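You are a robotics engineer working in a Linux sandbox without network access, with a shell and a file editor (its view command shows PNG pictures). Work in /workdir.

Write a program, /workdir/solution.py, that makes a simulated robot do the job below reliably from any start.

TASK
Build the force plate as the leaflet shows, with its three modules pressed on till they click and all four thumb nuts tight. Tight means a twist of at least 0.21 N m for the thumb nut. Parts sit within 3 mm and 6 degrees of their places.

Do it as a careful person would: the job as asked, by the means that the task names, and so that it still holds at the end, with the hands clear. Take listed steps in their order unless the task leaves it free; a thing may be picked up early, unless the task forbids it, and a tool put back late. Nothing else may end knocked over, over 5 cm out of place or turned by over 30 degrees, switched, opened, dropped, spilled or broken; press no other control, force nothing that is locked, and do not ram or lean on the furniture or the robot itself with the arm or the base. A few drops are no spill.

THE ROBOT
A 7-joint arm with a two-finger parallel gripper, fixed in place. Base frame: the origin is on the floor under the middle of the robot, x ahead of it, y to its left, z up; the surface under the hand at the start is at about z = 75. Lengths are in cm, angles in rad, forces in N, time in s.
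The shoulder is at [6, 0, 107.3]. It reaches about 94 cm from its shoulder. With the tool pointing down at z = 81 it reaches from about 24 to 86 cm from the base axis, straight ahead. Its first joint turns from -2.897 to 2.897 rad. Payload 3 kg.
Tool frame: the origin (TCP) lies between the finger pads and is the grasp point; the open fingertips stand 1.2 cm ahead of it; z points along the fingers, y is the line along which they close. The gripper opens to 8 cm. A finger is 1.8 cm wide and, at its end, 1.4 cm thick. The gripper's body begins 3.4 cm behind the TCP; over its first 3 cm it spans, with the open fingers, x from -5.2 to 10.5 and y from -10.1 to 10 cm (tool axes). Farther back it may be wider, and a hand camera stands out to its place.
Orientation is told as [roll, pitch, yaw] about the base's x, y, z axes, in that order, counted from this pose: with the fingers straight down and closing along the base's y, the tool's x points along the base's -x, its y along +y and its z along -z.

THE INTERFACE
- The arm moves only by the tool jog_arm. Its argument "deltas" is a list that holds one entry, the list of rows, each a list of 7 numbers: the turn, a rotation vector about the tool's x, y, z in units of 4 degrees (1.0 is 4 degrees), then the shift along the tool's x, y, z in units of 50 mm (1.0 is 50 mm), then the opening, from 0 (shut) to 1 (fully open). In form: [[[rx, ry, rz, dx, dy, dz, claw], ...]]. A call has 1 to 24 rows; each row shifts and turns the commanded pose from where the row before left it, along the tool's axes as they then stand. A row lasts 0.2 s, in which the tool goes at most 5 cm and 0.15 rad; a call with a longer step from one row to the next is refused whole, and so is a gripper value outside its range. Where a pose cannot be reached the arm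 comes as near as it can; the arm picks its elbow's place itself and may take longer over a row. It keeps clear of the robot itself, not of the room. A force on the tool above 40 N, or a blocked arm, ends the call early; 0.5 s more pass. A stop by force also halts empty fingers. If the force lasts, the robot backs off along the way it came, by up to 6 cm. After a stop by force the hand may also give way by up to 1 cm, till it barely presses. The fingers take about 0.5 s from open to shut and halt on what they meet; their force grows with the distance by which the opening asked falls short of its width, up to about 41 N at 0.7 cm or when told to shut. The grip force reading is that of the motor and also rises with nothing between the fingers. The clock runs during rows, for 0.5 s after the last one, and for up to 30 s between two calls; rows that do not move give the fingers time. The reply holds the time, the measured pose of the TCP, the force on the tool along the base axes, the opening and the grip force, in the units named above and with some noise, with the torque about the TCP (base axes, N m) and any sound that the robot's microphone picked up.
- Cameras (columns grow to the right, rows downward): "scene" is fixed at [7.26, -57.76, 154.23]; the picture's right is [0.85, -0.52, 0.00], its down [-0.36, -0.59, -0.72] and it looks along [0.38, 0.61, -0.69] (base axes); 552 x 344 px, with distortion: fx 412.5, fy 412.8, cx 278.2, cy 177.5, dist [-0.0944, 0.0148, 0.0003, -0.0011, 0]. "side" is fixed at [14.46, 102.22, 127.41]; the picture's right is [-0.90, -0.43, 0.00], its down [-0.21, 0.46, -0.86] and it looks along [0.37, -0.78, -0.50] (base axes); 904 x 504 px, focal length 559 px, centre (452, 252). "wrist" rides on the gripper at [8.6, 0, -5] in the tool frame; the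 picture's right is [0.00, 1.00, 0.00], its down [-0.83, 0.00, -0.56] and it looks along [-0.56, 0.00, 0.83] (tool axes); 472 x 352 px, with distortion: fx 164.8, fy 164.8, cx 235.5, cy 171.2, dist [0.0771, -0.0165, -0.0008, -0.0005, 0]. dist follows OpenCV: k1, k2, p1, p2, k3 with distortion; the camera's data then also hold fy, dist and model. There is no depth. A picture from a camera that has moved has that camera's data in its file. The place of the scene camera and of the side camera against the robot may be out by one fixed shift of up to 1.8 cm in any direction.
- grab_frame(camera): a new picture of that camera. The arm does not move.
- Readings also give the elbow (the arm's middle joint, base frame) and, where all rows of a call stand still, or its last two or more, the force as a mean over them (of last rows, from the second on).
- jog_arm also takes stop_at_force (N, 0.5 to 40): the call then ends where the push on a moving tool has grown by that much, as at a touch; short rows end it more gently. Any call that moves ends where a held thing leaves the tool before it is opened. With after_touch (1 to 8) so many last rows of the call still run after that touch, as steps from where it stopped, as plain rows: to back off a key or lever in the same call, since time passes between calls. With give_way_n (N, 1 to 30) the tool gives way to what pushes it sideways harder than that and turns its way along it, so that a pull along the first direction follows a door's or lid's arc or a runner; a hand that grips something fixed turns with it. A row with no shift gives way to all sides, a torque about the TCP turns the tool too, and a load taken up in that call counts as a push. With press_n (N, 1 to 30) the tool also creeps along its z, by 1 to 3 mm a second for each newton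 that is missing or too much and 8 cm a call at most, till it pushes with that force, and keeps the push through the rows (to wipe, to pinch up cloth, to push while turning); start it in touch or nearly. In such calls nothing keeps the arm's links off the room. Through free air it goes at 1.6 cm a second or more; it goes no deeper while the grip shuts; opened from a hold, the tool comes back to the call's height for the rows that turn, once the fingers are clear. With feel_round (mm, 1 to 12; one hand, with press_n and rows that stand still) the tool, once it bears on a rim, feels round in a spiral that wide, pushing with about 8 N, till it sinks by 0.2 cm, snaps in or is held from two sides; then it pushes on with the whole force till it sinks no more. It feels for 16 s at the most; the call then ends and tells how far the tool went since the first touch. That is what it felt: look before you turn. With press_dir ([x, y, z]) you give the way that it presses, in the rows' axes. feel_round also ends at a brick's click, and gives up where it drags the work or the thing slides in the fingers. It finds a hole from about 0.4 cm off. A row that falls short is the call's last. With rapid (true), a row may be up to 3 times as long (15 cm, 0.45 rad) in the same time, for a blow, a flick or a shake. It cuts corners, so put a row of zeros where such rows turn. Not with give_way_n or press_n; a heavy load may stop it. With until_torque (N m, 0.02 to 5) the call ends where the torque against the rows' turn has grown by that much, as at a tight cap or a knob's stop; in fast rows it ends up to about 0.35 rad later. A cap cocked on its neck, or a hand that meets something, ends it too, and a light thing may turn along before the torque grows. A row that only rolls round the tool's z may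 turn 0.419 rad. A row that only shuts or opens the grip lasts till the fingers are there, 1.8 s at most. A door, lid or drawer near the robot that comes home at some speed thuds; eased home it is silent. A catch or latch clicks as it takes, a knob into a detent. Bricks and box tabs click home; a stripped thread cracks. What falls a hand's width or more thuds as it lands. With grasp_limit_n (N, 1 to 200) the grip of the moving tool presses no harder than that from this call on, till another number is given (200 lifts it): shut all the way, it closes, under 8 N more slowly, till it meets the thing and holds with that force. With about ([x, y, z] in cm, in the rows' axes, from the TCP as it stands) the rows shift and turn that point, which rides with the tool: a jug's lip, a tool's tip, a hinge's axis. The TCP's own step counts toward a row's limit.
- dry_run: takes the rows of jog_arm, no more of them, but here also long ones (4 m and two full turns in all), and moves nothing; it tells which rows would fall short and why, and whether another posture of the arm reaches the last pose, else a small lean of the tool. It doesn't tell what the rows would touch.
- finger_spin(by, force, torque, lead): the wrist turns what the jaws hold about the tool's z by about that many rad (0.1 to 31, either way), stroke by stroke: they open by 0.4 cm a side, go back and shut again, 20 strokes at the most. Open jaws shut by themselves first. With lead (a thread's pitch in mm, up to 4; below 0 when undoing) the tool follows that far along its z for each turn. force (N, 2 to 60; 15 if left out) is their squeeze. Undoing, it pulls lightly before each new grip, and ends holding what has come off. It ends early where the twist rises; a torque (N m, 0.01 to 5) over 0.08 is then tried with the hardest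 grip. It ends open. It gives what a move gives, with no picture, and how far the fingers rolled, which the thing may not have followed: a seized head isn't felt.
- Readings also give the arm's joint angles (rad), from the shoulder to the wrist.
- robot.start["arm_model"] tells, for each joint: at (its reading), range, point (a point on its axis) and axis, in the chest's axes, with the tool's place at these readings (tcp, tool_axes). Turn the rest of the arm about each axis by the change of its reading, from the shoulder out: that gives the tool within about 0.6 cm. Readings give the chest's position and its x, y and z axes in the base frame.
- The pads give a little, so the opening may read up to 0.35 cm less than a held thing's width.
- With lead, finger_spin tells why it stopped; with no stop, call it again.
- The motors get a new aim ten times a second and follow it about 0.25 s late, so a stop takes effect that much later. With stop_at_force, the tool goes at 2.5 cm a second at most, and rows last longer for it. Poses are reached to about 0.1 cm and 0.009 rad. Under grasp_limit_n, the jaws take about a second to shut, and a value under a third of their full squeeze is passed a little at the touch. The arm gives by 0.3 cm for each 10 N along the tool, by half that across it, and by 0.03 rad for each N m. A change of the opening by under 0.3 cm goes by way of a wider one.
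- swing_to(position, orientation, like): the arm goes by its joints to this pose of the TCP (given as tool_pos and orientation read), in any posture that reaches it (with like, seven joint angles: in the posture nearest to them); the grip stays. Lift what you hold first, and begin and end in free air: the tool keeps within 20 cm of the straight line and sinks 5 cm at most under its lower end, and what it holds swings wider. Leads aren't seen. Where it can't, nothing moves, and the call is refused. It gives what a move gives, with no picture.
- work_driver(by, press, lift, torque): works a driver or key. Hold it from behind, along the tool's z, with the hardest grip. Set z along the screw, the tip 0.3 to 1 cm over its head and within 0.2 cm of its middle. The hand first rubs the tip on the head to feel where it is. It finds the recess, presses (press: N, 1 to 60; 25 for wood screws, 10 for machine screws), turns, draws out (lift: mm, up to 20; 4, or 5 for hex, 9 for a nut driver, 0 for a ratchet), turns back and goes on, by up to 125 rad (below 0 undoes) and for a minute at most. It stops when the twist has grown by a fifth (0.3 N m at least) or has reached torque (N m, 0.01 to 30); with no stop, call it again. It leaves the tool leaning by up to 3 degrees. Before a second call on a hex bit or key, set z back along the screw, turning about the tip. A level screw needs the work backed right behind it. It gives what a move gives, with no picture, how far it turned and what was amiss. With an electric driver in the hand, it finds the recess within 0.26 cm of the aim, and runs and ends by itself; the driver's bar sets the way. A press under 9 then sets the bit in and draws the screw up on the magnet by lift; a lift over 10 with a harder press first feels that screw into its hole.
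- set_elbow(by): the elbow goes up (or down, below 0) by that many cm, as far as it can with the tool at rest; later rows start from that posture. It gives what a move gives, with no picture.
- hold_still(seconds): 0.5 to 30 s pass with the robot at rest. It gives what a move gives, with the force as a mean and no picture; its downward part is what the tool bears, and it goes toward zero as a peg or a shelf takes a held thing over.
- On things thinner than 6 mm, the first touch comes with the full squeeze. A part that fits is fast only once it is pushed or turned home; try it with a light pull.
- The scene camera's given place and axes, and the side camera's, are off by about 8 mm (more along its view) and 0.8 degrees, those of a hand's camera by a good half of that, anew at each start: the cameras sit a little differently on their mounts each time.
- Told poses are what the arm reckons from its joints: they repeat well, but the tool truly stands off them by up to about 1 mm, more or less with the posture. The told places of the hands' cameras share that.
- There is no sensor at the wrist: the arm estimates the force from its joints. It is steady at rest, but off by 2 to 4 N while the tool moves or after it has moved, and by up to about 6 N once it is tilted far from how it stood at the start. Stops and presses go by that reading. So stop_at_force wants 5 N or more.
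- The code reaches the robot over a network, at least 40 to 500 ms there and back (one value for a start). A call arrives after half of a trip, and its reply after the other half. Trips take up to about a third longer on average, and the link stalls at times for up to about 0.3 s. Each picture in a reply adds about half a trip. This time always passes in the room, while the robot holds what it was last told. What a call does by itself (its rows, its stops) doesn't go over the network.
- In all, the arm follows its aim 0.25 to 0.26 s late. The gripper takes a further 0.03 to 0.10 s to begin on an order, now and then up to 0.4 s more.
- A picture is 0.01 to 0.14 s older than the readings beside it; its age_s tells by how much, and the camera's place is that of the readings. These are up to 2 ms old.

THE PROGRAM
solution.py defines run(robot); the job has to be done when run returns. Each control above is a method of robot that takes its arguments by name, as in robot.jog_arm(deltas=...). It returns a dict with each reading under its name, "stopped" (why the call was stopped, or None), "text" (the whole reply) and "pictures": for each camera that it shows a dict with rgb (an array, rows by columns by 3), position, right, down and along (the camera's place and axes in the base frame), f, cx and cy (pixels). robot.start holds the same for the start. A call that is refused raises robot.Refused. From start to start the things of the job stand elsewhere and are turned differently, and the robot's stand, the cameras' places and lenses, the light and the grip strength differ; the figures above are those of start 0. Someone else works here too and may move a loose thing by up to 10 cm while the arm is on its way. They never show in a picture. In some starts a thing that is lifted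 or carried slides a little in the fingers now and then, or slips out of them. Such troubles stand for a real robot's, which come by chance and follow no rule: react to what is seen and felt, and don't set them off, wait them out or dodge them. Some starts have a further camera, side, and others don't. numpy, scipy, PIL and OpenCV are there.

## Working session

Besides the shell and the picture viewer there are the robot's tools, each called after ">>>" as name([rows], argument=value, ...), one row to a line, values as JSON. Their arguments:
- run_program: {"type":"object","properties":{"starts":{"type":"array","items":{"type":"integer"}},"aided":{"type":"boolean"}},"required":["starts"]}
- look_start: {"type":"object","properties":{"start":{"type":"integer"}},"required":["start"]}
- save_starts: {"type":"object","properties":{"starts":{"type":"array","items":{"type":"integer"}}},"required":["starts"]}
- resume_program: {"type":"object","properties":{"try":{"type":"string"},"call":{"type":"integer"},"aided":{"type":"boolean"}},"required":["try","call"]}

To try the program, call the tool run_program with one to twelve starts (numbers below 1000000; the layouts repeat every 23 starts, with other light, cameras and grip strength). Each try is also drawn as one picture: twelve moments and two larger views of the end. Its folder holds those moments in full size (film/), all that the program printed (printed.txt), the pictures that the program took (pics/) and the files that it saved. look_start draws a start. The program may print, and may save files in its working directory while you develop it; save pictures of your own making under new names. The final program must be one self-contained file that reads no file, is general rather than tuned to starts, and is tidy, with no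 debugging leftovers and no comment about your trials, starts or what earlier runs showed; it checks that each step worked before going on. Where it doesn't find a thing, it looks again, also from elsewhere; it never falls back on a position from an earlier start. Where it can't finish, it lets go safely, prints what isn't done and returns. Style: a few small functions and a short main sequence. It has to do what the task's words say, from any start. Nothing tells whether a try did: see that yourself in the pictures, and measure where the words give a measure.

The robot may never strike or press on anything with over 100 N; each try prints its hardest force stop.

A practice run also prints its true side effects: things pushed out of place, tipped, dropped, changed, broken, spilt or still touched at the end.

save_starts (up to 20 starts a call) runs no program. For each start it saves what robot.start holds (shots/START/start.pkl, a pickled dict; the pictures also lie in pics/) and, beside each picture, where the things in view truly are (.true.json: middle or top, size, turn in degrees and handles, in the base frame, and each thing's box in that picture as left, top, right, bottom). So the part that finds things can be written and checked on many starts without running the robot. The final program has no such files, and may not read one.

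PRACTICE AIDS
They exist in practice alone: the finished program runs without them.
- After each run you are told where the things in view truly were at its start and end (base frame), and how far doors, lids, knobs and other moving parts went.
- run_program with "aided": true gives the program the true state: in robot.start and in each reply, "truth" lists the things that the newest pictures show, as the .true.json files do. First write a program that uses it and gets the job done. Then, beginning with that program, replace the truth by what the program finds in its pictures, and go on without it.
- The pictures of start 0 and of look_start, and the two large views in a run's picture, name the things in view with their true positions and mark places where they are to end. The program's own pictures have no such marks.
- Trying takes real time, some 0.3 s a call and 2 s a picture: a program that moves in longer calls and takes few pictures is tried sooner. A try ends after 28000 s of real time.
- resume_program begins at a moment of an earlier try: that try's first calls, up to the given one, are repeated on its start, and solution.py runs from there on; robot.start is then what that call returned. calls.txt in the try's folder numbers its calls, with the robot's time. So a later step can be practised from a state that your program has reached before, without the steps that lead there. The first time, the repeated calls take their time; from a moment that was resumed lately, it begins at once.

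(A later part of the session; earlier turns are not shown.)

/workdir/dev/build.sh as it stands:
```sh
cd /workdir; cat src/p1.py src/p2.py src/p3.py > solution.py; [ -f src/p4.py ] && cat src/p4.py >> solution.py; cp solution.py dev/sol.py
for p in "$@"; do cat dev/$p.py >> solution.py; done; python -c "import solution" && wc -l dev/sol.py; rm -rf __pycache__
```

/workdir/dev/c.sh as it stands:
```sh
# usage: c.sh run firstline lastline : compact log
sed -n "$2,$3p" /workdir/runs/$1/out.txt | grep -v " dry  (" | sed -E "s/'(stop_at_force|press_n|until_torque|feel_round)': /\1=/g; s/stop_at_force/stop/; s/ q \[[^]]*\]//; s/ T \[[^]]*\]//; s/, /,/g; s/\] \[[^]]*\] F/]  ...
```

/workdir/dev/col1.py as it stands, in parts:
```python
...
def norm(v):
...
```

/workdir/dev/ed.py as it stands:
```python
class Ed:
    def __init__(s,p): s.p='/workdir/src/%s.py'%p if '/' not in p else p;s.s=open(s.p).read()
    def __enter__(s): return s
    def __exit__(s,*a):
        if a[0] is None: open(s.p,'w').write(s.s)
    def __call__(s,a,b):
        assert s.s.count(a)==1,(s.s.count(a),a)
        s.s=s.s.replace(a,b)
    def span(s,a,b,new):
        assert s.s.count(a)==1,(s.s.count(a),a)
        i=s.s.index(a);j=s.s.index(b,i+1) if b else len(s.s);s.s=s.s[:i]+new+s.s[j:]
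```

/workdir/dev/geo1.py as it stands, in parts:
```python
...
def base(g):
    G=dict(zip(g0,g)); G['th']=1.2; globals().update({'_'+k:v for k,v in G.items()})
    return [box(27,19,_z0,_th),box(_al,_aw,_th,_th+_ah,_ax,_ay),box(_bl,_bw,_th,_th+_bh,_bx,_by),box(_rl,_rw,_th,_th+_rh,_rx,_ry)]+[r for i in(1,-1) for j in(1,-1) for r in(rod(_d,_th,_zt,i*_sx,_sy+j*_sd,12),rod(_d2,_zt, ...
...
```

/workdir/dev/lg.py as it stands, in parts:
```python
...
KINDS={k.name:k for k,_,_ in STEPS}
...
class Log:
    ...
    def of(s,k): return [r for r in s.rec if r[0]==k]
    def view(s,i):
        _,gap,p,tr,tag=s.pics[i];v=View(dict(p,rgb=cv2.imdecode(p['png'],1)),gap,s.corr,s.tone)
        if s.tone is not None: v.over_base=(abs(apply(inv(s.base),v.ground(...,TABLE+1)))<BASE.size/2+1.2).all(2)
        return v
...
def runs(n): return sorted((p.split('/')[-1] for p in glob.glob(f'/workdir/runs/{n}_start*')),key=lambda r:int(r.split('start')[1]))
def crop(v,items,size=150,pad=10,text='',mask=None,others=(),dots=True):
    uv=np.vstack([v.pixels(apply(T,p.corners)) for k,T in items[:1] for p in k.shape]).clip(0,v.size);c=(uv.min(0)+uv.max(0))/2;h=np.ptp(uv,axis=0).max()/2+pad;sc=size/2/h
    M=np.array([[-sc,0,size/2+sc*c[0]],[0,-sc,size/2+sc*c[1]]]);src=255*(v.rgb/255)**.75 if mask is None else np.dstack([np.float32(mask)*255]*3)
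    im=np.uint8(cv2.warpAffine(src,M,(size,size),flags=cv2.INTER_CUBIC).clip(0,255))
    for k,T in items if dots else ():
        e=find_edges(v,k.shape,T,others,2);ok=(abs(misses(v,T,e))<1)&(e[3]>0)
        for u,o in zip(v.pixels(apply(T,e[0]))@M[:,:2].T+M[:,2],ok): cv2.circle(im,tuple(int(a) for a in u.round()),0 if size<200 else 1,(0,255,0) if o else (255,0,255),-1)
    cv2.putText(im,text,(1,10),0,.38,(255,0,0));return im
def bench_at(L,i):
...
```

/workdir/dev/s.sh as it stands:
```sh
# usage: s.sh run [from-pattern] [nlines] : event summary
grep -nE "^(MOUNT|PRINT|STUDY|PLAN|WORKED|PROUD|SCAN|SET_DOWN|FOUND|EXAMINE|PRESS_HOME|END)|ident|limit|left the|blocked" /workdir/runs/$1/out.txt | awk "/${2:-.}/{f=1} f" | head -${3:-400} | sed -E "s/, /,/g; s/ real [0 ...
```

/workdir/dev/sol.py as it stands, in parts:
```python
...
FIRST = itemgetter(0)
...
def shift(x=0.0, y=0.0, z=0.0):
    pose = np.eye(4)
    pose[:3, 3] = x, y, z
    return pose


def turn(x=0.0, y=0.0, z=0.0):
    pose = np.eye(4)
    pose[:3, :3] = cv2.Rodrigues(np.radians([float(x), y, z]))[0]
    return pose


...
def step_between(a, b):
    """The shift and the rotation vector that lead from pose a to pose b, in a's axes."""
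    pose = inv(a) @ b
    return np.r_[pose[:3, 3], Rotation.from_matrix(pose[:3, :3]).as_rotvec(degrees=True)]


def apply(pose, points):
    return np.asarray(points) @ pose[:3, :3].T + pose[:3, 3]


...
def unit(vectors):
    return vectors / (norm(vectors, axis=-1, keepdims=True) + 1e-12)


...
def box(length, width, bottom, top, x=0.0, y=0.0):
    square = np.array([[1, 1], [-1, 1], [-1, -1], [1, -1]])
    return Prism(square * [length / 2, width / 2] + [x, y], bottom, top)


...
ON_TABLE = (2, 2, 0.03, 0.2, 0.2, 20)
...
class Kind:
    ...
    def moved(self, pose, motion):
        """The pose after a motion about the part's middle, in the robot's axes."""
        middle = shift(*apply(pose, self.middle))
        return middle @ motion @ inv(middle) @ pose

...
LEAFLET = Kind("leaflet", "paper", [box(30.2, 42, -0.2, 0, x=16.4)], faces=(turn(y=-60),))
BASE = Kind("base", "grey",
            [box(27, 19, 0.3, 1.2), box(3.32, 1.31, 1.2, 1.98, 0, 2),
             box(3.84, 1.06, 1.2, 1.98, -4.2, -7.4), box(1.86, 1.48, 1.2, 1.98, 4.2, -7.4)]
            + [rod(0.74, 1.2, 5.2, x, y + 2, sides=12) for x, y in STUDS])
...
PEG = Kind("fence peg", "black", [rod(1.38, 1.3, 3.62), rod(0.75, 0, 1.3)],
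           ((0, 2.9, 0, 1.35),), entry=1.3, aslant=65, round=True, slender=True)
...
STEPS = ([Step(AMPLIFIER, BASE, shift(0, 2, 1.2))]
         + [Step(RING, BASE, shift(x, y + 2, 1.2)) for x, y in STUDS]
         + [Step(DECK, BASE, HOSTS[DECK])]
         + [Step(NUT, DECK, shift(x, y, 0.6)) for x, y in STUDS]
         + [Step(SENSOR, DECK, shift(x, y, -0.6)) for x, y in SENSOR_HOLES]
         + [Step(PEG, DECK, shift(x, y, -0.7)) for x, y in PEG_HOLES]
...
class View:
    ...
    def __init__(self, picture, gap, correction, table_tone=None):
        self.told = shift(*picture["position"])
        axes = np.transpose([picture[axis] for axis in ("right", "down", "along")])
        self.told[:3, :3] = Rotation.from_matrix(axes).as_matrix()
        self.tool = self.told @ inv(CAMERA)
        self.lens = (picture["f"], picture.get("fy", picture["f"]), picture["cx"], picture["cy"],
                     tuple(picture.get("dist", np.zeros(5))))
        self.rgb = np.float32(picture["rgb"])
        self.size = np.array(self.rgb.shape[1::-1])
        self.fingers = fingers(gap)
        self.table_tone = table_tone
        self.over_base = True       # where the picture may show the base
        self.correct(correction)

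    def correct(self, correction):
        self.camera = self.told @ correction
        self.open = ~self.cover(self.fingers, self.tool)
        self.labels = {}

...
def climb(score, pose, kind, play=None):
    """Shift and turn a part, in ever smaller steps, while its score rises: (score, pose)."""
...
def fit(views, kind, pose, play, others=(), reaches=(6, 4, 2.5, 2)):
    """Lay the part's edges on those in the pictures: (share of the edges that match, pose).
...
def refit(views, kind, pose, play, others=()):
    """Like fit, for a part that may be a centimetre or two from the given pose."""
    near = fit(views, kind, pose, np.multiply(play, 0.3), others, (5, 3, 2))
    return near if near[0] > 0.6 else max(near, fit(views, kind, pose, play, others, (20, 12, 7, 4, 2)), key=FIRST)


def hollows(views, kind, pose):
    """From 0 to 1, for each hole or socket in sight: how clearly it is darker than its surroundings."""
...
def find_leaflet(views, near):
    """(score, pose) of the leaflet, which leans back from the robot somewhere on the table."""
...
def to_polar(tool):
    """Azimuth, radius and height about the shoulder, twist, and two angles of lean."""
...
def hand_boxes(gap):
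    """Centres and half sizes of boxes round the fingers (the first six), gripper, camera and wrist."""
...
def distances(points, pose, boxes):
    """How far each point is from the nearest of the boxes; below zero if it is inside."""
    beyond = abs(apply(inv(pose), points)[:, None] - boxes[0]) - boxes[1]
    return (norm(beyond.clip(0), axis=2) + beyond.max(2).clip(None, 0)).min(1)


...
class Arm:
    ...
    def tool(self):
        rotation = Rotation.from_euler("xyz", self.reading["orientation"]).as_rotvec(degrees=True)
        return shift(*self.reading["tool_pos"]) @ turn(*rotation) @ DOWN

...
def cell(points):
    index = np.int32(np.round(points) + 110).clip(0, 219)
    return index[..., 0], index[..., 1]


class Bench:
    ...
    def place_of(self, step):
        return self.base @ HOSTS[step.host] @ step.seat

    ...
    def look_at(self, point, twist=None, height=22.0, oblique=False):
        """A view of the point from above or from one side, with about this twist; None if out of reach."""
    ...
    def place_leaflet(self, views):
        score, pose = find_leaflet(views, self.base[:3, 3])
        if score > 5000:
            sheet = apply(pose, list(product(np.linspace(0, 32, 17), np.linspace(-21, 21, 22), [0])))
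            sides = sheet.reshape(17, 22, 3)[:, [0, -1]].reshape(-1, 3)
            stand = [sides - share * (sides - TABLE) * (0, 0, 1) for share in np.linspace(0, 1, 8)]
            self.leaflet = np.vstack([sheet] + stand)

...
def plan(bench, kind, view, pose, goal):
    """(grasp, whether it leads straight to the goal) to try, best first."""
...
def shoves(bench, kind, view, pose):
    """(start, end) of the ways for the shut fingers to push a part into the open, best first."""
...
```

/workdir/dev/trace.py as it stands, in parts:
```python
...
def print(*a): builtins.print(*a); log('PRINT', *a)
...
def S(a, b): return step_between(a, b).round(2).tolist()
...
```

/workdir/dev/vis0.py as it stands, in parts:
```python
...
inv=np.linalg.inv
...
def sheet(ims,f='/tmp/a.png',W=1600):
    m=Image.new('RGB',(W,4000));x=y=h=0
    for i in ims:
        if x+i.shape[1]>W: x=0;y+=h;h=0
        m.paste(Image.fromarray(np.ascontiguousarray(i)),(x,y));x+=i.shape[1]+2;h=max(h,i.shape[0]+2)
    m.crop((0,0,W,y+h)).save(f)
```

View /tmp/a.png

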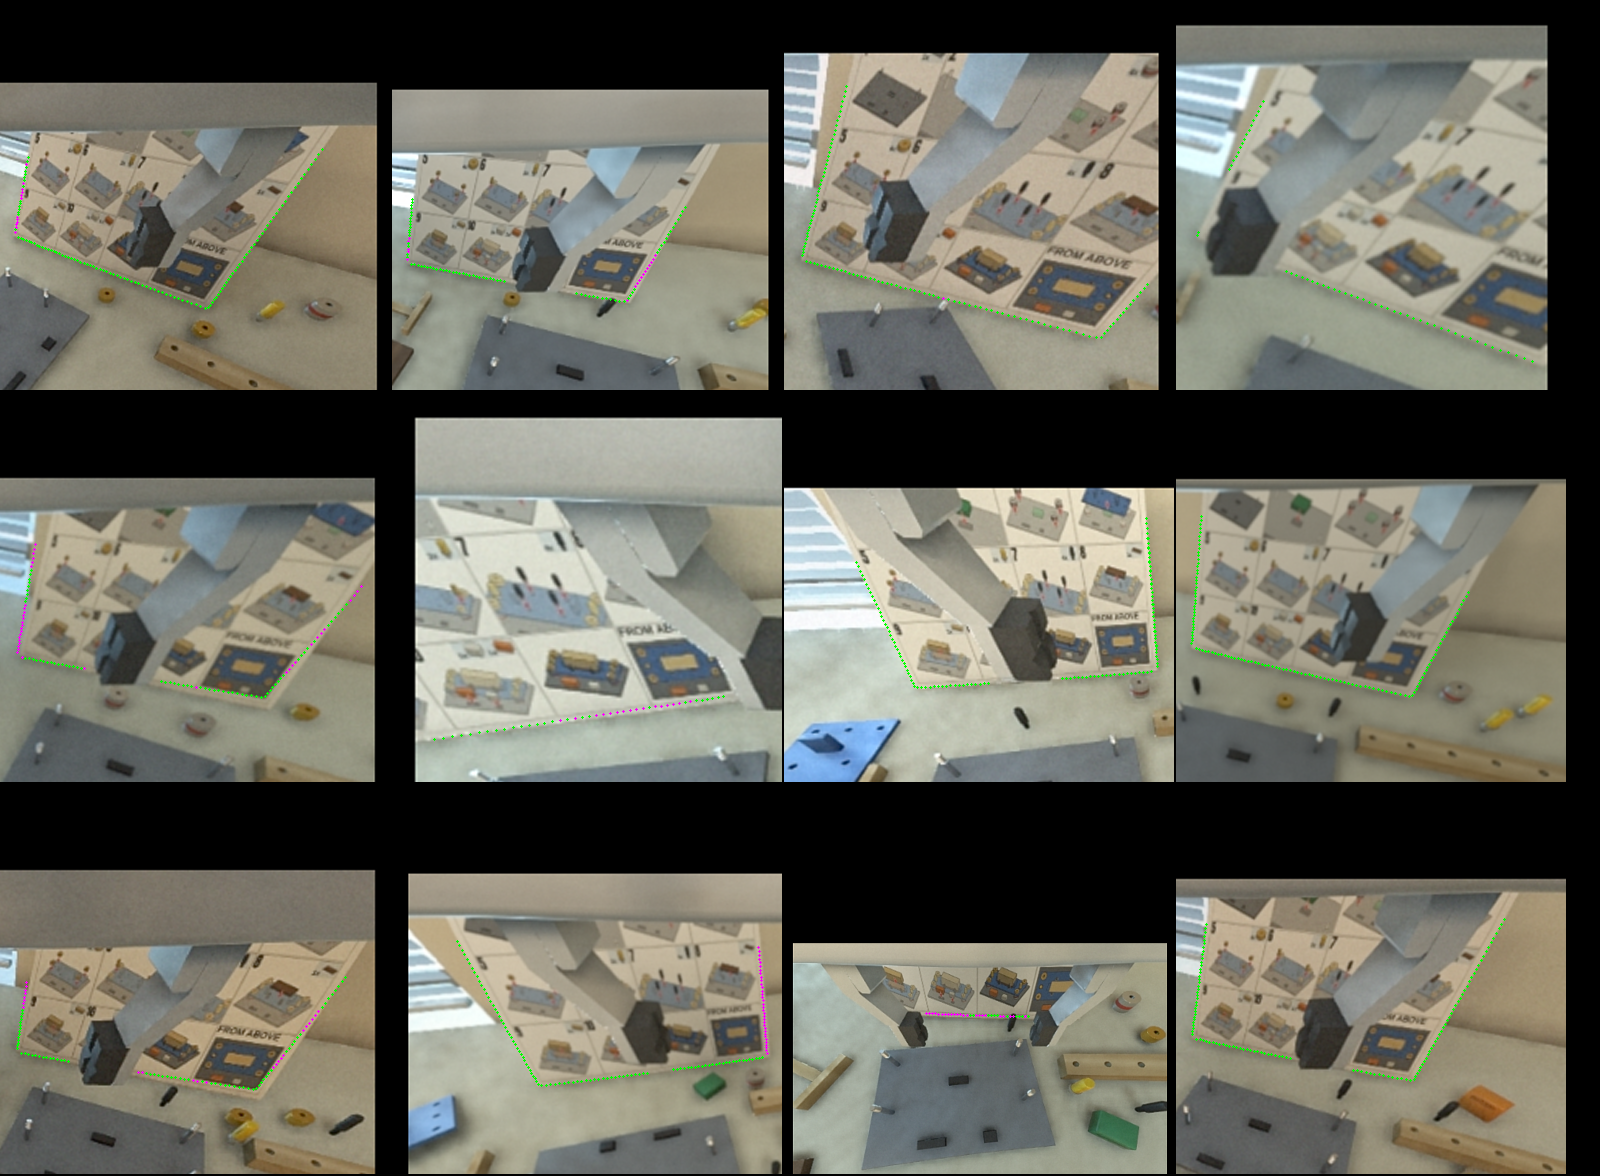

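```bash
cd /workdir/dev; cat > /tmp/e.py <<'EOF'
from ed import Ed
with Ed('p1') as e:
    e("[box(30.2, 42, -0.2, 0, x=16.4)]","[box(30.2, 42, -0.2, 0, x=15.8)]")
    e("""    return max((climb(score, trial, LEAFLET) for trial in trials[:6]), key=FIRST)
""","""    best, rough = max((climb(score, trial, LEAFLET) for trial in trials[:6]), key=FIRST)
    facing = [view for view in views if (apply(inv(view.camera) @ rough, LEAFLET.corners)[:, 2] > 3).all()]
    trials = [shift(x, y) @ LEAFLET.moved(rough, turn(z=2 * yaw)) for x, y, yaw in product((0, -1.5, 1.5), repeat=3)]
    support, pose = max((fit(facing or views, LEAFLET, trial, ON_TABLE) for trial in trials), key=FIRST)
    return best, pose if support > 0.8 else rough
""")
with Ed('p3') as e:
    e("""            sheet = apply(pose, list(product(np.linspace(0, 32, 17), np.linspace(-21, 21, 22), [0])))
""","""            sheet = apply(pose, [(x, y, min(x / 8, 0.9)) for x, y in product(range(0, 33, 2), range(-21, 22, 2))])
""")
    e("""    def place_leaflet(self, views):
""","""    def place_leaflet(self, views):
        \"\"\"Note points a little in front of the sheet and on the sides of its stand.\"\"\"
""")
    e("""            view.correct(self.correction)
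        self.place_leaflet(views)
""","""            view.correct(self.correction)
        self.place_leaflet(views + close)
""")
EOF
PYTHONPATH=. python /tmp/e.py; bash build.sh; cat > t56.py <<'EOF'
from lg import *
import sol
_f=sol.fit;R=[]
def f(*a,**k):
    r=_f(*a,**k);R.append(r[0]);return r
sol.fit=f
for run in runs(sys.argv[1]):
    L=Log(run);S=L.leaflet;o=S[:22].mean(0);x=unit(S[22*16]-S[0]);y=unit(S[21]-S[0]);T=np.eye(4);T[:3,:3]=np.transpose([x,y,np.cross(x,y)]);T[:3,3]=o
    V=[L.view(i) for i,p in enumerate(L.pics[:40]) if p[4]==''];out=[]
    for W in ([v for v in V if v.tool[2,3]>100],V):
        R.clear();t=time.time();s,P=find_leaflet(W,L.base[:3,3]);out+=[int(s),np.sort(R)[::-1][[0,5,13]].round(2),step_between(T,P).round(1)[[1,2,3]],'%.0fs'%(time.time()-t)]
    print(run,*out)
EOF
python t56.py 032 > /tmp/1.txt & python t56.py 025 > /tmp/2.txt; wait; cat /tmp/1.txt /tmp/2.txt
```

```text
1610 dev/sol.py
032_start85 36624 [0.99 0.99 0.91] [ 0.1 -0.7 -0.6] 3s 40686 [0.99 0.99 0.85] [ 0.1 -0.7 -0.5] 4s
032_start86 24634 [0.98 0.98 0.89] [-0.  -0.9 -0.6] 3s 34744 [0.98 0.98 0.86] [-0.  -0.8 -0.6] 4s
032_start87 52765 [0.99 0.99 0.93] [-0.  -0.9  0.1] 3s 75465 [0.99 0.99 0.77] [-0.  -0.9  0.1] 4s
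032_start88 31721 [0.99 0.99 0.99] [ 0.5 -0.9  0. ] 4s 38212 [0.99 0.99 0.8 ] [ 0.5 -0.9 -0.1] 4s
032_start89 33303 [0.99 0.99 0.77] [ 0.1 -0.9 -0. ] 3s 43180 [0.99 0.99 0.86] [ 0.1 -0.9 -0. ] 4s
032_start90 23866 [0.99 0.99 0.99] [ 0.3 -0.9 -0.8] 3s 36730 [0.99 0.99 0.89] [ 0.3 -0.8 -0.8] 3s
032_start91 39335 [0.99 0.98 0.94] [ 0.2 -1.1 -0.9] 3s 50309 [0.99 0.99 0.94] [ 0.2 -1.1 -0.9] 4s
032_start92 38921 [0.99 0.99 0.99] [ 0.3 -0.8 -0.7] 3s 51738 [0.99 0.99 0.87] [ 0.3 -0.8 -0.8] 4s
032_start93 29754 [0.99 0.99 0.85] [ 0.3 -0.9 -0.5] 3s 46546 [0.99 0.99 0.79] [ 0.3 -0.9 -0.4] 4s
032_start94 35809 [0.98 0.94 0.74] [ 0.1 -0.7 -1. ] 3s 42194 [0.98 0.95 0.77] [ 0.1 -0.6 -1. ] 4s
032_start95 31103 [0.98 0.97 0.94] [ 0.3 -0.8 -0.1] 4s 58491 [0.98 0.97 0.71] [ 0.3 -0.8 -0. ] 4s
032_start96 32978 [0.99 0.99 0.99] [-0.1 -1.   0.5] 3s 48376 [0.99 0.99 0.99] [-0.1 -1.   0.4] 4s
025_start29 45392 [0.99 0.99 0.92] [-0.  -1.2 -0.1] 3s 61886 [1.   1.   0.88] [-0.  -1.1 -0.1] 5s
025_start31 53676 [0.99 0.99 0.71] [-0.  -0.7 -0.1] 4s 56384 [0.99 0.99 0.74] [-0.  -0.6 -0.1] 5s
025_start74 18591 [0.91 0.83 0.72] [-0.4 -1.6 -0.9] 3s 33678 [0.89 0.86 0.73] [-0.4 -0.5  2.1] 4s
025_start75 39462 [0.99 0.99 0.92] [-0.  -0.9  0.4] 4s 53459 [0.99 0.99 0.88] [-0.  -0.9  0.4] 4s
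025_start76 34709 [0.98 0.98 0.8 ] [ 0.2 -0.8  0.1] 3s 27686 [0.98 0.98 0.79] [ 0.2 -0.8  0.1] 3s
025_start77 48288 [0.99 0.99 0.66] [-0.1 -0.5  0.3] 3s 49720 [1.   1.   0.71] [-0.1 -0.5  0.3] 4s
025_start78 42526 [0.97 0.97 0.81] [ 0.3 -0.8  0. ] 3s 54113 [0.97 0.97 0.8 ] [ 0.3 -0.8  0. ] 4s
025_start79 42715 [0.99 0.99 0.7 ] [ 0.3 -0.8 -0.5] 3s 47136 [0.99 0.99 0.72] [ 0.3 -0.8 -0.6] 4s
025_start80 39810 [0.99 0.93 0.84] [ 0.4 -0.6 -0.8] 3s 46061 [0.99 0.99 0.8 ] [ 0.3 -0.6 -0.6] 4s
025_start81 24977 [0.99 0.99 0.91] [-0.1 -0.8  0.6] 3s 31961 [0.99 0.98 0.78] [-0.1 -0.9  0.5] 4s
025_start82 42254 [0.99 0.99 0.99] [ 0.1 -1.1 -0.3] 3s 64012 [0.99 0.99 0.99] [ 0.1 -1.1 -0.3] 4s
025_start83 43840 [0.99 0.99 0.99] [ 0.5 -1.3 -1.1] 3s 67802 [0.99 0.99 0.73] [ 0.5 -1.2 -1.2] 4s
```

```bash
cd /workdir/dev; cat > /tmp/e.py <<'EOF'
from ed import Ed
with Ed('p1') as e:
    e("pose if support > 0.8 else rough","pose if support > 0.93 else rough")
with Ed('p3') as e:
    e("self.place_leaflet(views + close)","self.place_leaflet(views)")
    e("""        for _ in range(4):
            view = self.look_at(point, twist)""","""        for _ in range(5):
            view = self.look_at(point, twist)""")
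    e("""            if norm((point - aim)[:2]) > 3:
                continue
""","""            if norm((point - aim)[:2]) > 3:
                if all(norm((apply(place, kind.middle) - aim)[:2]) > 3 for _, place in found):
                    rejected.append(aim)
                continue
""")
EOF
PYTHONPATH=. python /tmp/e.py; bash build.sh; cat > t55.py <<'EOF'
from lg import *
L=Log('032_start92')
pl=[r for r in L.of('plan') if r[2]=='fence peg' and abs(r[3][0,3]-78.8)<1]
_,i,name,T,bare,top=pl[0];b=bench_at(L,i);k=PEG;mid=apply(T,k.middle)
b.place_leaflet([v for v in (L.view(j) for j,p in enumerate(L.pics[:40]) if p[4]=='') if v.tool[2,3]>100])
r=plan(b,k,L.view(i),T,b.place_of(STEPS[13]))
for g,d in r[:4]: print('c%.1f'%g.cost,np.int32(to_polar(g.tool)).tolist(),round(g.opening,1),round(g.width,1),d,distances(b.leaflet,g.tool,hand_boxes(g.opening)).min())
s=shoves(b,k,L.view(i),T);print(len(s),[t[:3,3].round(1) for t in s[0]] if s else '')
EOF
python t55.py; cd ..; bash dev/s.sh 032_start85 "MOUNT 5" 24;  grep -n "^HOST" runs/032_start85/out.txt | sed -n 11,22p; grep -n "PIC" runs/032_start85/out.txt | awk -F: '$1>314 && $1<400' | cut -c1-24 | tr '\n' ' '
```

```text
1612 dev/sol.py
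c11.7 [21, 78, 76, 156, -16, -36] 5.2 3.6 False 0.5837088004252724
c12.1 [21, 78, 76, -24, -11, -16] 5.4 3.6 False 0.648851162546886
c12.7 [21, 78, 76, 156, -16, -36] 4.4 3.6 False 0.5837190642177903
c12.5 [21, 78, 76, -23, -12, -27] 5.2 3.6 False 0.6638350714852216
4 [array([78.6, 25.1, 77.2]), array([78.9, 32.1, 77.2])]
290:MOUNT 5 deck plate t 291.1 call 203
295:EXAMINE deck plate [45.8 76.1 76.2]
300: ident [(0.94,[45.8,76.1,76.2])]
301:FOUND deck plate [45.78,76.1,75.88] [-0.1,3.6,21.2]
303:PLAN deck plate 5 cost 2.5 [65.3,81.3,78.4,45.3,16.7,-11.4] open 2.8 
316:PRINT deck plate: it was let go; trying again
324:PRINT deck plate: the base is not where it was; trying again
332:PRINT deck plate: the base is not where it was; trying again
340:PRINT deck plate: the base is not where it was; trying again
348:PRINT deck plate: the base is not where it was; trying again
356:PRINT deck plate: the base is not where it was; trying again
364:PRINT deck plate: the base is not where it was; trying again
372:PRINT deck plate: the base is not where it was; trying again
389:PROUD deck plate inf [0.22,0.26]
390:EXAMINE deck plate [45.8 32.8 75. ]
394: ident [(0.82,[48.2,41.4,80.4])]
398: ident [(0.86,[48.2,41.4,80.4])]
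411:STUDY deck plate 5 score 0.89 [48.22,41.5,80.18] [-21.4,0.6,177.9] low 1.73
412:FOUND deck plate [48.22,41.5,80.18] [-21.4,0.6,177.9]
414:PLAN deck plate 19 cost 0.0 [39.9,63.2,82.2,48.2,15.5,-14.7] open 2.8 
434:WORKED deck plate 0.07 [0.01,-0.01,-0.18,-0.29,0.07,-0.11]
441:PROUD deck plate 0.11 [0.94,0.87]
442:MOUNT 6 thumb nut t 429.8 call 311
443:EXAMINE thumb nut [67.5 9.1 75.8]
294:HOST base [0.59, 0.87] [-1.22, 0.05, -0.0, -0.25, -0.03, 0.58]
380:HOST base [0.77] [0.0, -0.13, 0.03, -0.01, -0.0, -0.04]
384:HOST base [0.87] [-0.01, -0.05, -0.01, -0.0, 0.02, -0.16]
388:HOST base [0.91] [-0.0, 0.15, 0.02, -0.0, -0.01, 0.02]
440:HOST base [0.96] [-0.01, -0.09, 0.03, -0.02, -0.01, 0.08]
464:HOST deck plate [0.85] [0.04, 0.03, 0.02, -0.0, 0.12, -0.19]
476:HOST deck plate [0.95] [0.1, 0.15, 0.01, -0.0, -0.01, 0.09]
533:HOST deck plate [0.88] [-0.13, -0.12, 0.05, -0.0, 0.0, 0.07]
571:HOST deck plate [0.81] [0.02, -0.06, 0.06, -0.01, 0.01, -0.12]
583:HOST deck plate [0.88] [-0.02, 0.04, 0.09, -0.0, -0.07, 0.18]
645:HOST deck plate [0.79] [-0.01, 0.01, 0.09, -0.01, 0.01, -0.28]
669:HOST deck plate [0.91] [-0.08, 0.01, 0.0, -0.0, 0.01, 0.2]
323: #225 PIC 52 (1.0s) 331: #231 PIC 53 (0.8s) 339: #237 PIC 54 (0.9s) 347: #243 PIC 55 (0.9s) 355: #249 PIC 56 (0.9s) 363: #255 PIC 57 (0.8s) 371: #261 PIC 58 (0.8s) 379: #267 PIC 59 (0.8s) 383: #270 PIC 60 (0.8s) 387: #273 PIC 61 (0.9s) 393: #276 PIC 62 (0.9s) 397: #279 PIC 63 (0.9s) 
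```

```bash
cd /workdir/dev; cat > /tmp/e.py <<'EOF'
from ed import Ed
with Ed('p3') as e:
    e("""            self.base = climb(cover, self.base, BASE)[1]
""","""            guesses = self.base, climb(cover, self.base, BASE)[1]
            self.base = max(guesses, key=lambda base: refit([view], BASE, base, ON_TABLE)[0])
""")
EOF
PYTHONPATH=. python /tmp/e.py; cd ..; for a in "86 does.not.sit" "88 end.of.its" "89 would.not" "94 would.not"; do set -- $a; echo == $1; grep -nE "^(MOUNT|PRINT|STUDY|PLAN|WORKED|PROUD|SET_DOWN|HELD|SHOVE|STRESS)" runs/032_start$1/out.txt | grep -B5 -A4 "$2" | sed -E "s/, /,/g; s/ real [0-9]+//" | cut -c1-130; done
```

```text
== 86
991:HELD vibration sensor sup 0.58 0.58 move [-0.0,-0.0,0.0] [-0.0,-0.0,-0.0]
996:WORKED vibration sensor 0.08 [-0.03,0.04,-0.09,-0.15,0.06,-0.22]
1001:PROUD vibration sensor -0.02 [0.69,0.47]
1002:MOUNT 12 fence peg t 1211.3 call 733
1010:PLAN fence peg 373 cost 0.0 [11.6,62.9,77.9,48.3,0.0,0.0] open 3.0 
1022:PRINT fence peg: it does not sit well in the fingers; trying again
1024:SET_DOWN 12  t 1238.4 call 745
1052:STUDY fence peg 5 score 0.66 [71.98,2.98,74.98] [0.0,0.0,141.6] low -0.02
1055:PLAN fence peg 386 cost 0.0 [2.6,66.0,77.9,49.1,-0.0,-0.0] open 3.0 
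1068:HELD fence peg sup 0.26 0.27 move [0.0,0.0,0.0] [0.0,-0.0,-0.0]
--
1165:WORKED fence peg -0.02 [-0.02,0.01,0.02,0.31,-0.14,0.15]
1170:PROUD fence peg -0.16 [0.77,0.59]
1171:MOUNT 15 fence peg t 1397.8 call 846
1190:STUDY fence peg 5 score 0.68 [62.98,43.04,74.99] [0.0,0.0,174.6] low -0.01
1193:PLAN fence peg 36 cost 0.2 [37.1,71.4,77.9,32.5,-0.0,-0.0] open 3.0 
1205:PRINT fence peg: it does not sit well in the fingers; trying again
1207:SET_DOWN 15  t 1434.4 call 871
1234:STUDY fence peg 5 score 0.67 [68.98,3.97,74.97] [0.0,0.0,1.8] low -0.03
1237:PLAN fence peg 387 cost 0.0 [3.6,63.1,77.9,43.2,0.0,0.0] open 3.0 
1249:HELD fence peg sup 0.3 0.3 move [0.0,0.0,0.0] [-0.0,0.0,-0.0]
== 88
623:MOUNT 8 thumb nut t 774.0 call 458
631:PLAN thumb nut 128 cost 0.0 [21.1,39.7,76.5,41.1,-0.0,-0.0] open 4.5 
643:HELD thumb nut sup 0.95 0.95 move [0.0,-0.0,0.0] [0.0,0.0,0.0]
648:WORKED thumb nut -0.08 [-0.05,0.08,0.08,-0.28,-0.09,0.04]
655:PROUD thumb nut 0.62 [0.9,0.9]
670:PRINT thumb nut: the arm has come to the end of its reach; trying again
682:PROUD thumb nut 0.4 [0.9,0.93]
685:PROUD thumb nut 0.41 [0.9,0.9]
748:PROUD thumb nut -0.05 [0.92,0.4]
749:MOUNT 9 thumb nut t 944.0 call 557
== 89
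1307:WORKED fence peg 1.26 [-0.37,0.06,-1.26,-0.42,-0.28,0.26]
1310:HELD fence peg sup 0.55 0.55 move [0.0,0.0,0.0] [-0.0,0.0,0.0]
1318:WORKED fence peg 1.20 [-0.46,0.13,-1.2,1.19,0.69,-0.33]
1321:HELD fence peg sup 0.31 0.5 move [-0.0,-0.0,0.0] [-0.0,-0.0,0.0]
1329:WORKED fence peg 1.01 [-0.23,0.08,-1.01,0.66,0.82,1.18]
1331:PRINT fence peg: it would not go in; trying again
1333:SET_DOWN 13  t 1659.5 call 988
1361:STUDY fence peg 5 score 0.60 [61.87,14.83,75.01] [-0.0,0.0,16.8] low 0.01
1364:PLAN fence peg 387 cost 0.0 [14.9,57.8,77.9,46.9,-0.0,0.0] open 3.0 
1377:HELD fence peg sup 0.73 0.73 move [-0.0,0.0,0.0] [-0.0,0.0,-0.0]
== 94
1400:WORKED radio module 0.64 [-0.18,0.05,-0.65,0.38,0.18,0.16]
1403:HELD radio module sup 0.97 0.97 move [0.0,0.0,0.0] [0.0,-0.0,0.0]
1412:WORKED radio module 0.63 [-0.17,0.02,-0.6,-0.24,0.23,-0.11]
1415:HELD radio module sup 0.97 0.97 move [0.0,-0.0,0.0] [-0.0,0.0,0.0]
1424:WORKED radio module 0.60 [-0.1,0.26,-0.62,0.16,-0.22,-0.15]
1426:PRINT radio module: it would not go in; trying again
1428:SET_DOWN 19  t 1684.9 call 1008
1456:STUDY radio module 5 score 0.53 [56.92,9.02,74.97] [0.0,0.0,150.4] low -0.03
1459:PLAN radio module 15 cost 0.0 [10.0,51.7,77.0,50.4,-0.0,-0.0] open 5.0 
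1472:HELD radio module sup 0.93 0.93 move [0.0,0.0,0.0] [-0.0,-0.0,0.0]
1481:WORKED radio module 0.72 [-0.21,-0.01,-0.74,-0.24,0.07,-0.08]
1484:HELD radio module sup 0.93 0.93 move [-0.0,-0.0,0.0] [0.0,-0.0,0.0]
1493:WORKED radio module 0.74 [-0.05,0.22,-0.73,0.15,0.0,0.05]
1496:HELD radio module sup 0.97 0.97 move [0.0,0.0,0.0] [-0.0,0.0,0.0]
1505:WORKED radio module 0.70 [-0.11,0.25,-0.69,-0.11,-0.01,-0.11]
1507:PRINT radio module: it would not go in; trying again
1509:SET_DOWN 19  t 1809.1 call 1065
1538:STUDY radio module 5 score 0.52 [69.52,4.02,76.27] [-90.0,0.0,151.0] low -0.03
1541:PLAN radio module 586 cost 2.7 [2.6,63.0,76.8,58.4,25.5,-15.7] open 5.0 STAGE
1545:PLAN radio module 765 cost 2.6 [2.6,62.9,76.9,54.0,23.1,-19.2] open 5.0 STAGE
```

```bash
cd /workdir/dev; bash build.sh; cat > t57.py <<'EOF'
from lg import *
ims=[]
for run in sys.argv[2:]:
  L=Log(run)
  for _,i,n,name,g,f,(s,T) in L.of('study'):
    if name.startswith(sys.argv[1]):
        k=KINDS[name];V=[L.view(j) for j in range(i,i+n)];c=shift(*k.middle)
        out=[]
        for roll in (0,90,180,270):
            e,P=fit(V,k,T@c@turn(x=roll)@inv(c),ON_TABLE);out.append('z%d e%.2f h%s'%(round(P[2,2]),e,np.round(hollows(V,k,P),2)))
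        print(run,i,*out,sep=' | ')
        ims+=[crop(v,[(k,T)],158,6,str(i),dots=False) for v in V]+[np.zeros((158,158,3),np.uint8)]*(5-n)
sheet(ims)
EOF
rm -f /tmp/a.png; python t57.py radio 032_start94 032_start89 032_start91
```

```text
1613 dev/sol.py
032_start94 | 155 | z0 e0.87 h[1.] | z1 e0.85 h[] | z0 e0.80 h[0.03] | z-1 e0.75 h[0.]
032_start94 | 161 | z0 e0.84 h[1.] | z1 e0.82 h[] | z0 e0.81 h[0.06] | z-1 e0.74 h[0.]
032_start94 | 167 | z0 e0.81 h[0.97] | z-1 e0.72 h[0.] | z0 e0.77 h[0.1] | z1 e0.79 h[]
032_start94 | 172 | z1 e0.78 h[] | z0 e0.77 h[] | z-1 e0.68 h[0.] | z0 e0.77 h[]
032_start94 | 181 | z1 e0.77 h[] | z0 e0.76 h[0.] | z-1 e0.70 h[0.1] | z0 e0.61 h[]
032_start94 | 190 | z0 e0.75 h[0.94] | z1 e0.77 h[] | z0 e0.72 h[0.1] | z-1 e0.67 h[0.01]
032_start94 | 197 | z1 e0.78 h[] | z0 e0.84 h[0.06] | z-1 e0.70 h[0.] | z0 e0.77 h[0.48]
032_start89 | 267 | z0 e0.75 h[1.] | z1 e0.75 h[] | z0 e0.71 h[0.04] | z-1 e0.70 h[0.]
032_start89 | 273 | z0 e0.83 h[1.] | z1 e0.77 h[] | z0 e0.80 h[0.49] | z-1 e0.72 h[0.]
032_start89 | 280 | z1 e0.79 h[] | z0 e0.79 h[0.14] | z-1 e0.69 h[0.] | z0 e0.75 h[0.5]
032_start91 | 157 | z1 e0.80 h[] | z0 e0.84 h[0.] | z-1 e0.70 h[0.] | z0 e0.77 h[0.31]
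```

View /tmp/a.png

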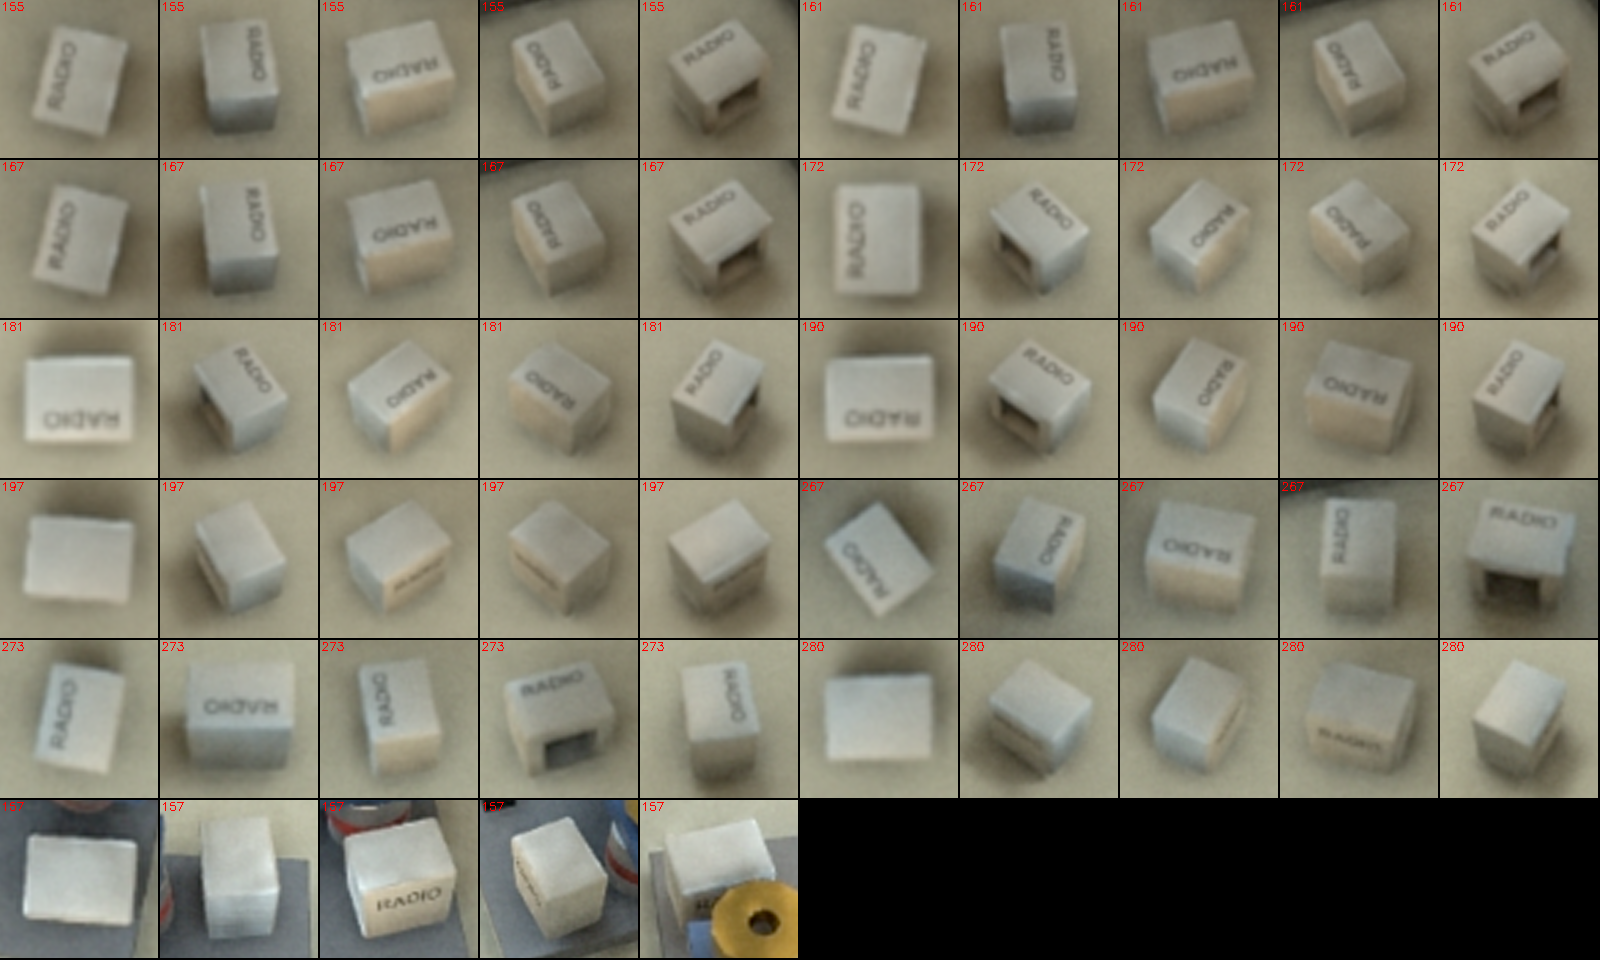

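```bash
cd /workdir/dev; cat > /tmp/e.py <<'EOF'
from ed import Ed
with Ed('p1') as e:
    e("        if facing > 0.4:\n","        if facing > (0.3 if kind.clicks else 0.4):\n")
    e("np.mean(hollows(views, kind, pose) or 0.5)","np.mean(hollows(views, kind, pose) or 0.6)")
with Ed('p4') as e:
    e("    if support < 0.25:\n","    if support < (0.12 if kind.slender else 0.25):\n")
EOF
PYTHONPATH=. python /tmp/e.py; bash build.sh; python t57.py radio 032_start94 $(cd ../runs; ls -d 025*) 2>&1 | cut -c5-; python t57.py batt $(cd ../runs; ls -d 032*)| cut -c5-;  python t57.py amp $(cd ../runs; ls -d 032*)| cut -c5-; cd ..; bash dev/c.sh 032_start89 1280 1330 | cut -c1-140 | grep -v "^ #[0-9]* 1 "
```

```text
1613 dev/sol.py
start94 | 155 | z0 e0.87 h[1.] | z1 e0.85 h[] | z0 e0.80 h[0.03] | z-1 e0.75 h[0.]
start94 | 161 | z0 e0.84 h[1.] | z1 e0.82 h[] | z0 e0.81 h[0.06] | z-1 e0.74 h[0.]
start94 | 167 | z0 e0.81 h[0.97] | z-1 e0.72 h[0.] | z0 e0.77 h[0.1] | z1 e0.79 h[]
start94 | 172 | z1 e0.78 h[] | z0 e0.77 h[0.] | z-1 e0.68 h[0.] | z0 e0.77 h[]
start94 | 181 | z1 e0.77 h[] | z0 e0.76 h[0.] | z-1 e0.70 h[0.1] | z0 e0.61 h[]
start94 | 190 | z0 e0.75 h[0.94] | z1 e0.77 h[] | z0 e0.72 h[0.1] | z-1 e0.67 h[0.01]
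start94 | 197 | z1 e0.78 h[] | z0 e0.84 h[0.06] | z-1 e0.70 h[0.] | z0 e0.77 h[0.48]
start31 | 206 | z0 e0.89 h[] | z0 e0.89 h[] | z0 e0.89 h[] | z0 e0.89 h[]
start31 | 208 | z0 e0.75 h[1.] | z0 e0.75 h[0.12] | z0 e0.72 h[0.07] | z0 e0.73 h[0.25]
start31 | 214 | z1 e0.81 h[] | z0 e0.81 h[0.18] | z-1 e0.70 h[0.] | z0 e0.83 h[0.3]
start76 | 421 | z0 e0.77 h[1.] | z1 e0.71 h[] | z0 e0.72 h[0.04] | z-1 e0.63 h[0.]
start76 | 428 | z1 e0.78 h[] | z0 e0.82 h[0.08] | z-1 e0.69 h[0.02] | z0 e0.76 h[0.44]
start83 | 158 | z1 e0.82 h[] | z0 e0.80 h[0.] | z-1 e0.68 h[0.21] | z0 e0.80 h[0.04]
start86 | 170 | z0 e0.80 h[1.] | z0 e0.53 h[0.31] | z0 e0.76 h[0.39] | z0 e0.57 h[0.43]
start86 | 176 | z1 e0.84 h[] | z0 e0.64 h[] | z-1 e0.69 h[0.04] | z0 e0.63 h[0.92]
start87 | 173 | z1 e0.78 h[] | z0 e0.61 h[0.38] | z-1 e0.64 h[0.16] | z0 e0.53 h[0.]
start87 | 179 | z1 e0.77 h[] | z0 e0.61 h[0.26] | z-1 e0.66 h[0.12] | z0 e0.47 h[0.]
start87 | 185 | z1 e0.76 h[] | z0 e0.52 h[0.] | z-1 e0.67 h[0.18] | z0 e0.57 h[0.41]
start87 | 193 | z1 e0.77 h[] | z0 e0.72 h[0.] | z-1 e0.69 h[0.24] | z0 e0.74 h[0.25]
start88 | 186 | z1 e0.78 h[] | z0 e0.68 h[] | z-1 e0.70 h[0.35] | z0 e0.67 h[0.]
start88 | 192 | z1 e0.84 h[] | z0 e0.75 h[0.22] | z-1 e0.69 h[0.14] | z0 e0.56 h[0.45]
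start90 | 207 | z1 e0.89 h[] | z0 e0.61 h[0.] | z-1 e0.76 h[0.] | z0 e0.66 h[0.15]
start92 | 325 | z0 e0.74 h[0.87] | z-1 e0.72 h[0.] | z0 e0.71 h[0.32] | z1 e0.89 h[]
start92 | 332 | z1 e0.85 h[] | z0 e0.62 h[0.68] | z-1 e0.72 h[0.03] | z0 e0.52 h[0.41]
start92 | 339 | z1 e0.89 h[] | z0 e0.71 h[0.18] | z-1 e0.72 h[0.13] | z0 e0.68 h[0.34]
start95 | 236 | z1 e0.84 h[] | z0 e0.54 h[0.16] | z-1 e0.70 h[0.] | z0 e0.62 h[]
start85 | 25 | z1 e0.79 h[] | z0 e0.35 h[0.] | z-1 e0.69 h[0.08] | z0 e0.36 h[0.]
start88 | 26 | z1 e0.78 h[] | z0 e0.31 h[0.] | z-1 e0.66 h[0.01] | z0 e0.33 h[0.]
start91 | 30 | z1 e0.80 h[] | z0 e0.35 h[0.] | z-1 e0.70 h[0.] | z0 e0.39 h[0.]
start96 | 25 | z1 e0.75 h[] | z0 e0.37 h[0.] | z-1 e0.63 h[0.] | z0 e0.36 h[0.]
 #957 17 [67.05,5.32,88.32] F [2.1,0.3,-0.8] g 8.0 0.1 
P182 
 ident [(0.64,[65.0,2.2,77.5]),(0.15,[78.0,0.5,75.7])]
FOUND fence peg [65.04,2.16,75.0] [0.0,-0.0,-0.7]
APPROACH 13 fence peg t 1597.9 real 1984 call 958
PLAN fence peg 378 cost [2.1,59.1,77.9,42.2,0.0,-0.0] open 3.0 
 #960 8 [65.12,2.25,82.45] F [-0.5,-1.5,-0.4] g 2.92 0.1 
P183 
 #962 10 {stop=10} [65.1,2.24,77.61] F [-0.3,-2.4,0.4] g 2.92 0.0 
 short -0.03
 #964 5 [65.07,2.21,82.61] F [-0.1,-0.2,0.8] g 1.3 44.7 
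PUT_IN 13 fence peg t 1607.9 real 1993 call 964
 #966 24 [50.17,42.92,85.54] F [0.1,-2.2,-2.1] g 1.23 45.5 
 #967 8 [39.97,52.26,84.31] F [-0.4,-2.4,-0.1] g 1.23 45.4 
P184 
HELD fence peg sup 0.41 0.56 move [0.0,0.0,0.0] [0.0,0.0,0.0]
HOST deck plate [0.78] [0.02,-0.03,0.02,0.02,0.01,-0.09]
 #969 3 [40.0,52.38,83.11] F [-2.8,-2.7,17.3] g 1.23 44.9 
 #970 9 {stop=7} [40.05,52.33,83.13] F [-1.0,-2.3,3.2] g 1.23 45.1 @ 2: FORCE 
 short 2.54
 #971 4 {press_n=9} [40.03,52.34,83.12] F [-0.4,-2.0,9.1] g 1.23 44.9 
 #973 4 {press_n=10,feel_round=4} [39.74,52.48,81.85] F [1.1,-1.2,0.8] g 1.23 44.6 @ 4: SANK {'went': [-0.25,0.15,-1.27]} 
WORKED fence peg 1.26 [-0.37,0.06,-1.26,-0.42,-0.28,0.26]
 #974 2 [39.7,52.47,84.36] F [0.8,-1.4,-0.4] g 1.23 45.3 
P185 
HELD fence peg sup 0.55 0.55 move [0.0,0.0,0.0] [-0.0,0.0,0.0]
HOST deck plate [0.74] [-0.01,0.03,0.06,0.02,0.0,-0.07]
 #976 3 [39.89,52.42,83.06] F [-4.9,-4.8,15.7] g 1.23 44.8 
 #977 9 {stop=7} [40.0,52.42,83.07] F [-0.6,-2.1,2.5] g 1.23 45.0 @ 3: FORCE 
 short 2.45
 #978 4 {press_n=9} [39.99,52.39,83.06] F [-2.6,-1.4,10.2] g 1.23 45.4 
 #980 4 {press_n=10,feel_round=4} [39.66,52.55,81.82] F [0.6,-3.4,0.9] g 1.23 44.8 @ 4: SANK {'went': [-0.31,0.18,-1.25]} 
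WORKED fence peg 1.20 [-0.46,0.13,-1.2,1.19,0.69,-0.33]
 #981 2 [39.65,52.56,84.35] F [0.9,-1.6,-2.5] g 1.23 45.0 
P186 
HELD fence peg sup 0.31 0.5 move [-0.0,-0.0,0.0] [-0.0,-0.0,0.0]
HOST deck plate [0.78] [-0.04,0.03,0.13,0.02,0.0,0.01]
 #983 3 [39.98,52.46,83.01] F [-4.3,-1.5,12.3] g 1.23 45.4 
 #984 8 {stop=7} [40.03,52.46,83.02] F [-1.7,-3.3,4.1] g 1.23 45.5 @ 3: FORCE 
 short 2.32
 #985 4 {press_n=9} [40.04,52.45,83.04] F [-2.6,-3.0,9.0] g 1.23 44.7 
 #987 4 {press_n=10,feel_round=4} [39.81,52.43,81.71] F [0.0,-0.2,0.4] g 1.23 44.9 @ 4: SANK {'went': [-0.26,-0.02,-1.3]} 
WORKED fence peg 1.01 [-0.23,0.08,-1.01,0.66,0.82,1.18]
 #988 2 [39.8,52.51,84.43] F [0.4,-2.0,-0.9] g 1.23 44.7 
```

```bash
cd /workdir/dev; cat > t58.py <<'EOF'
from lg import *
ims=[]
for run in runs(sys.argv[1]):
    L=Log(run);_,top,bare=L.of('scan')[0];im=np.zeros((220,220,3),np.uint8);im[top>0]=(90,60,60);im[(bare>0)&(top>0)]=(160,160,160);im[(bare>0)&(top==0)]=(0,120,0)
    t2=L.of('plan')[-1][5];im[(t2>0)&(top==0)]=(200,0,200)
    im[cell(L.leaflet)]=(255,255,0)
    for r in L.pics:
        im[cell(np.array(r[2]['position']))]=(255,0,0)
    im=cv2.resize(im[60:,40:][::-1,::-1],None,fx=2.2,fy=2.2,interpolation=0);cv2.putText(im,run,(3,12),0,.45,(255,255,255));ims.append(im)
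sheet(ims)
EOF
rm -f /tmp/a.png; python t58.py 032
```

```text
(no output)
```

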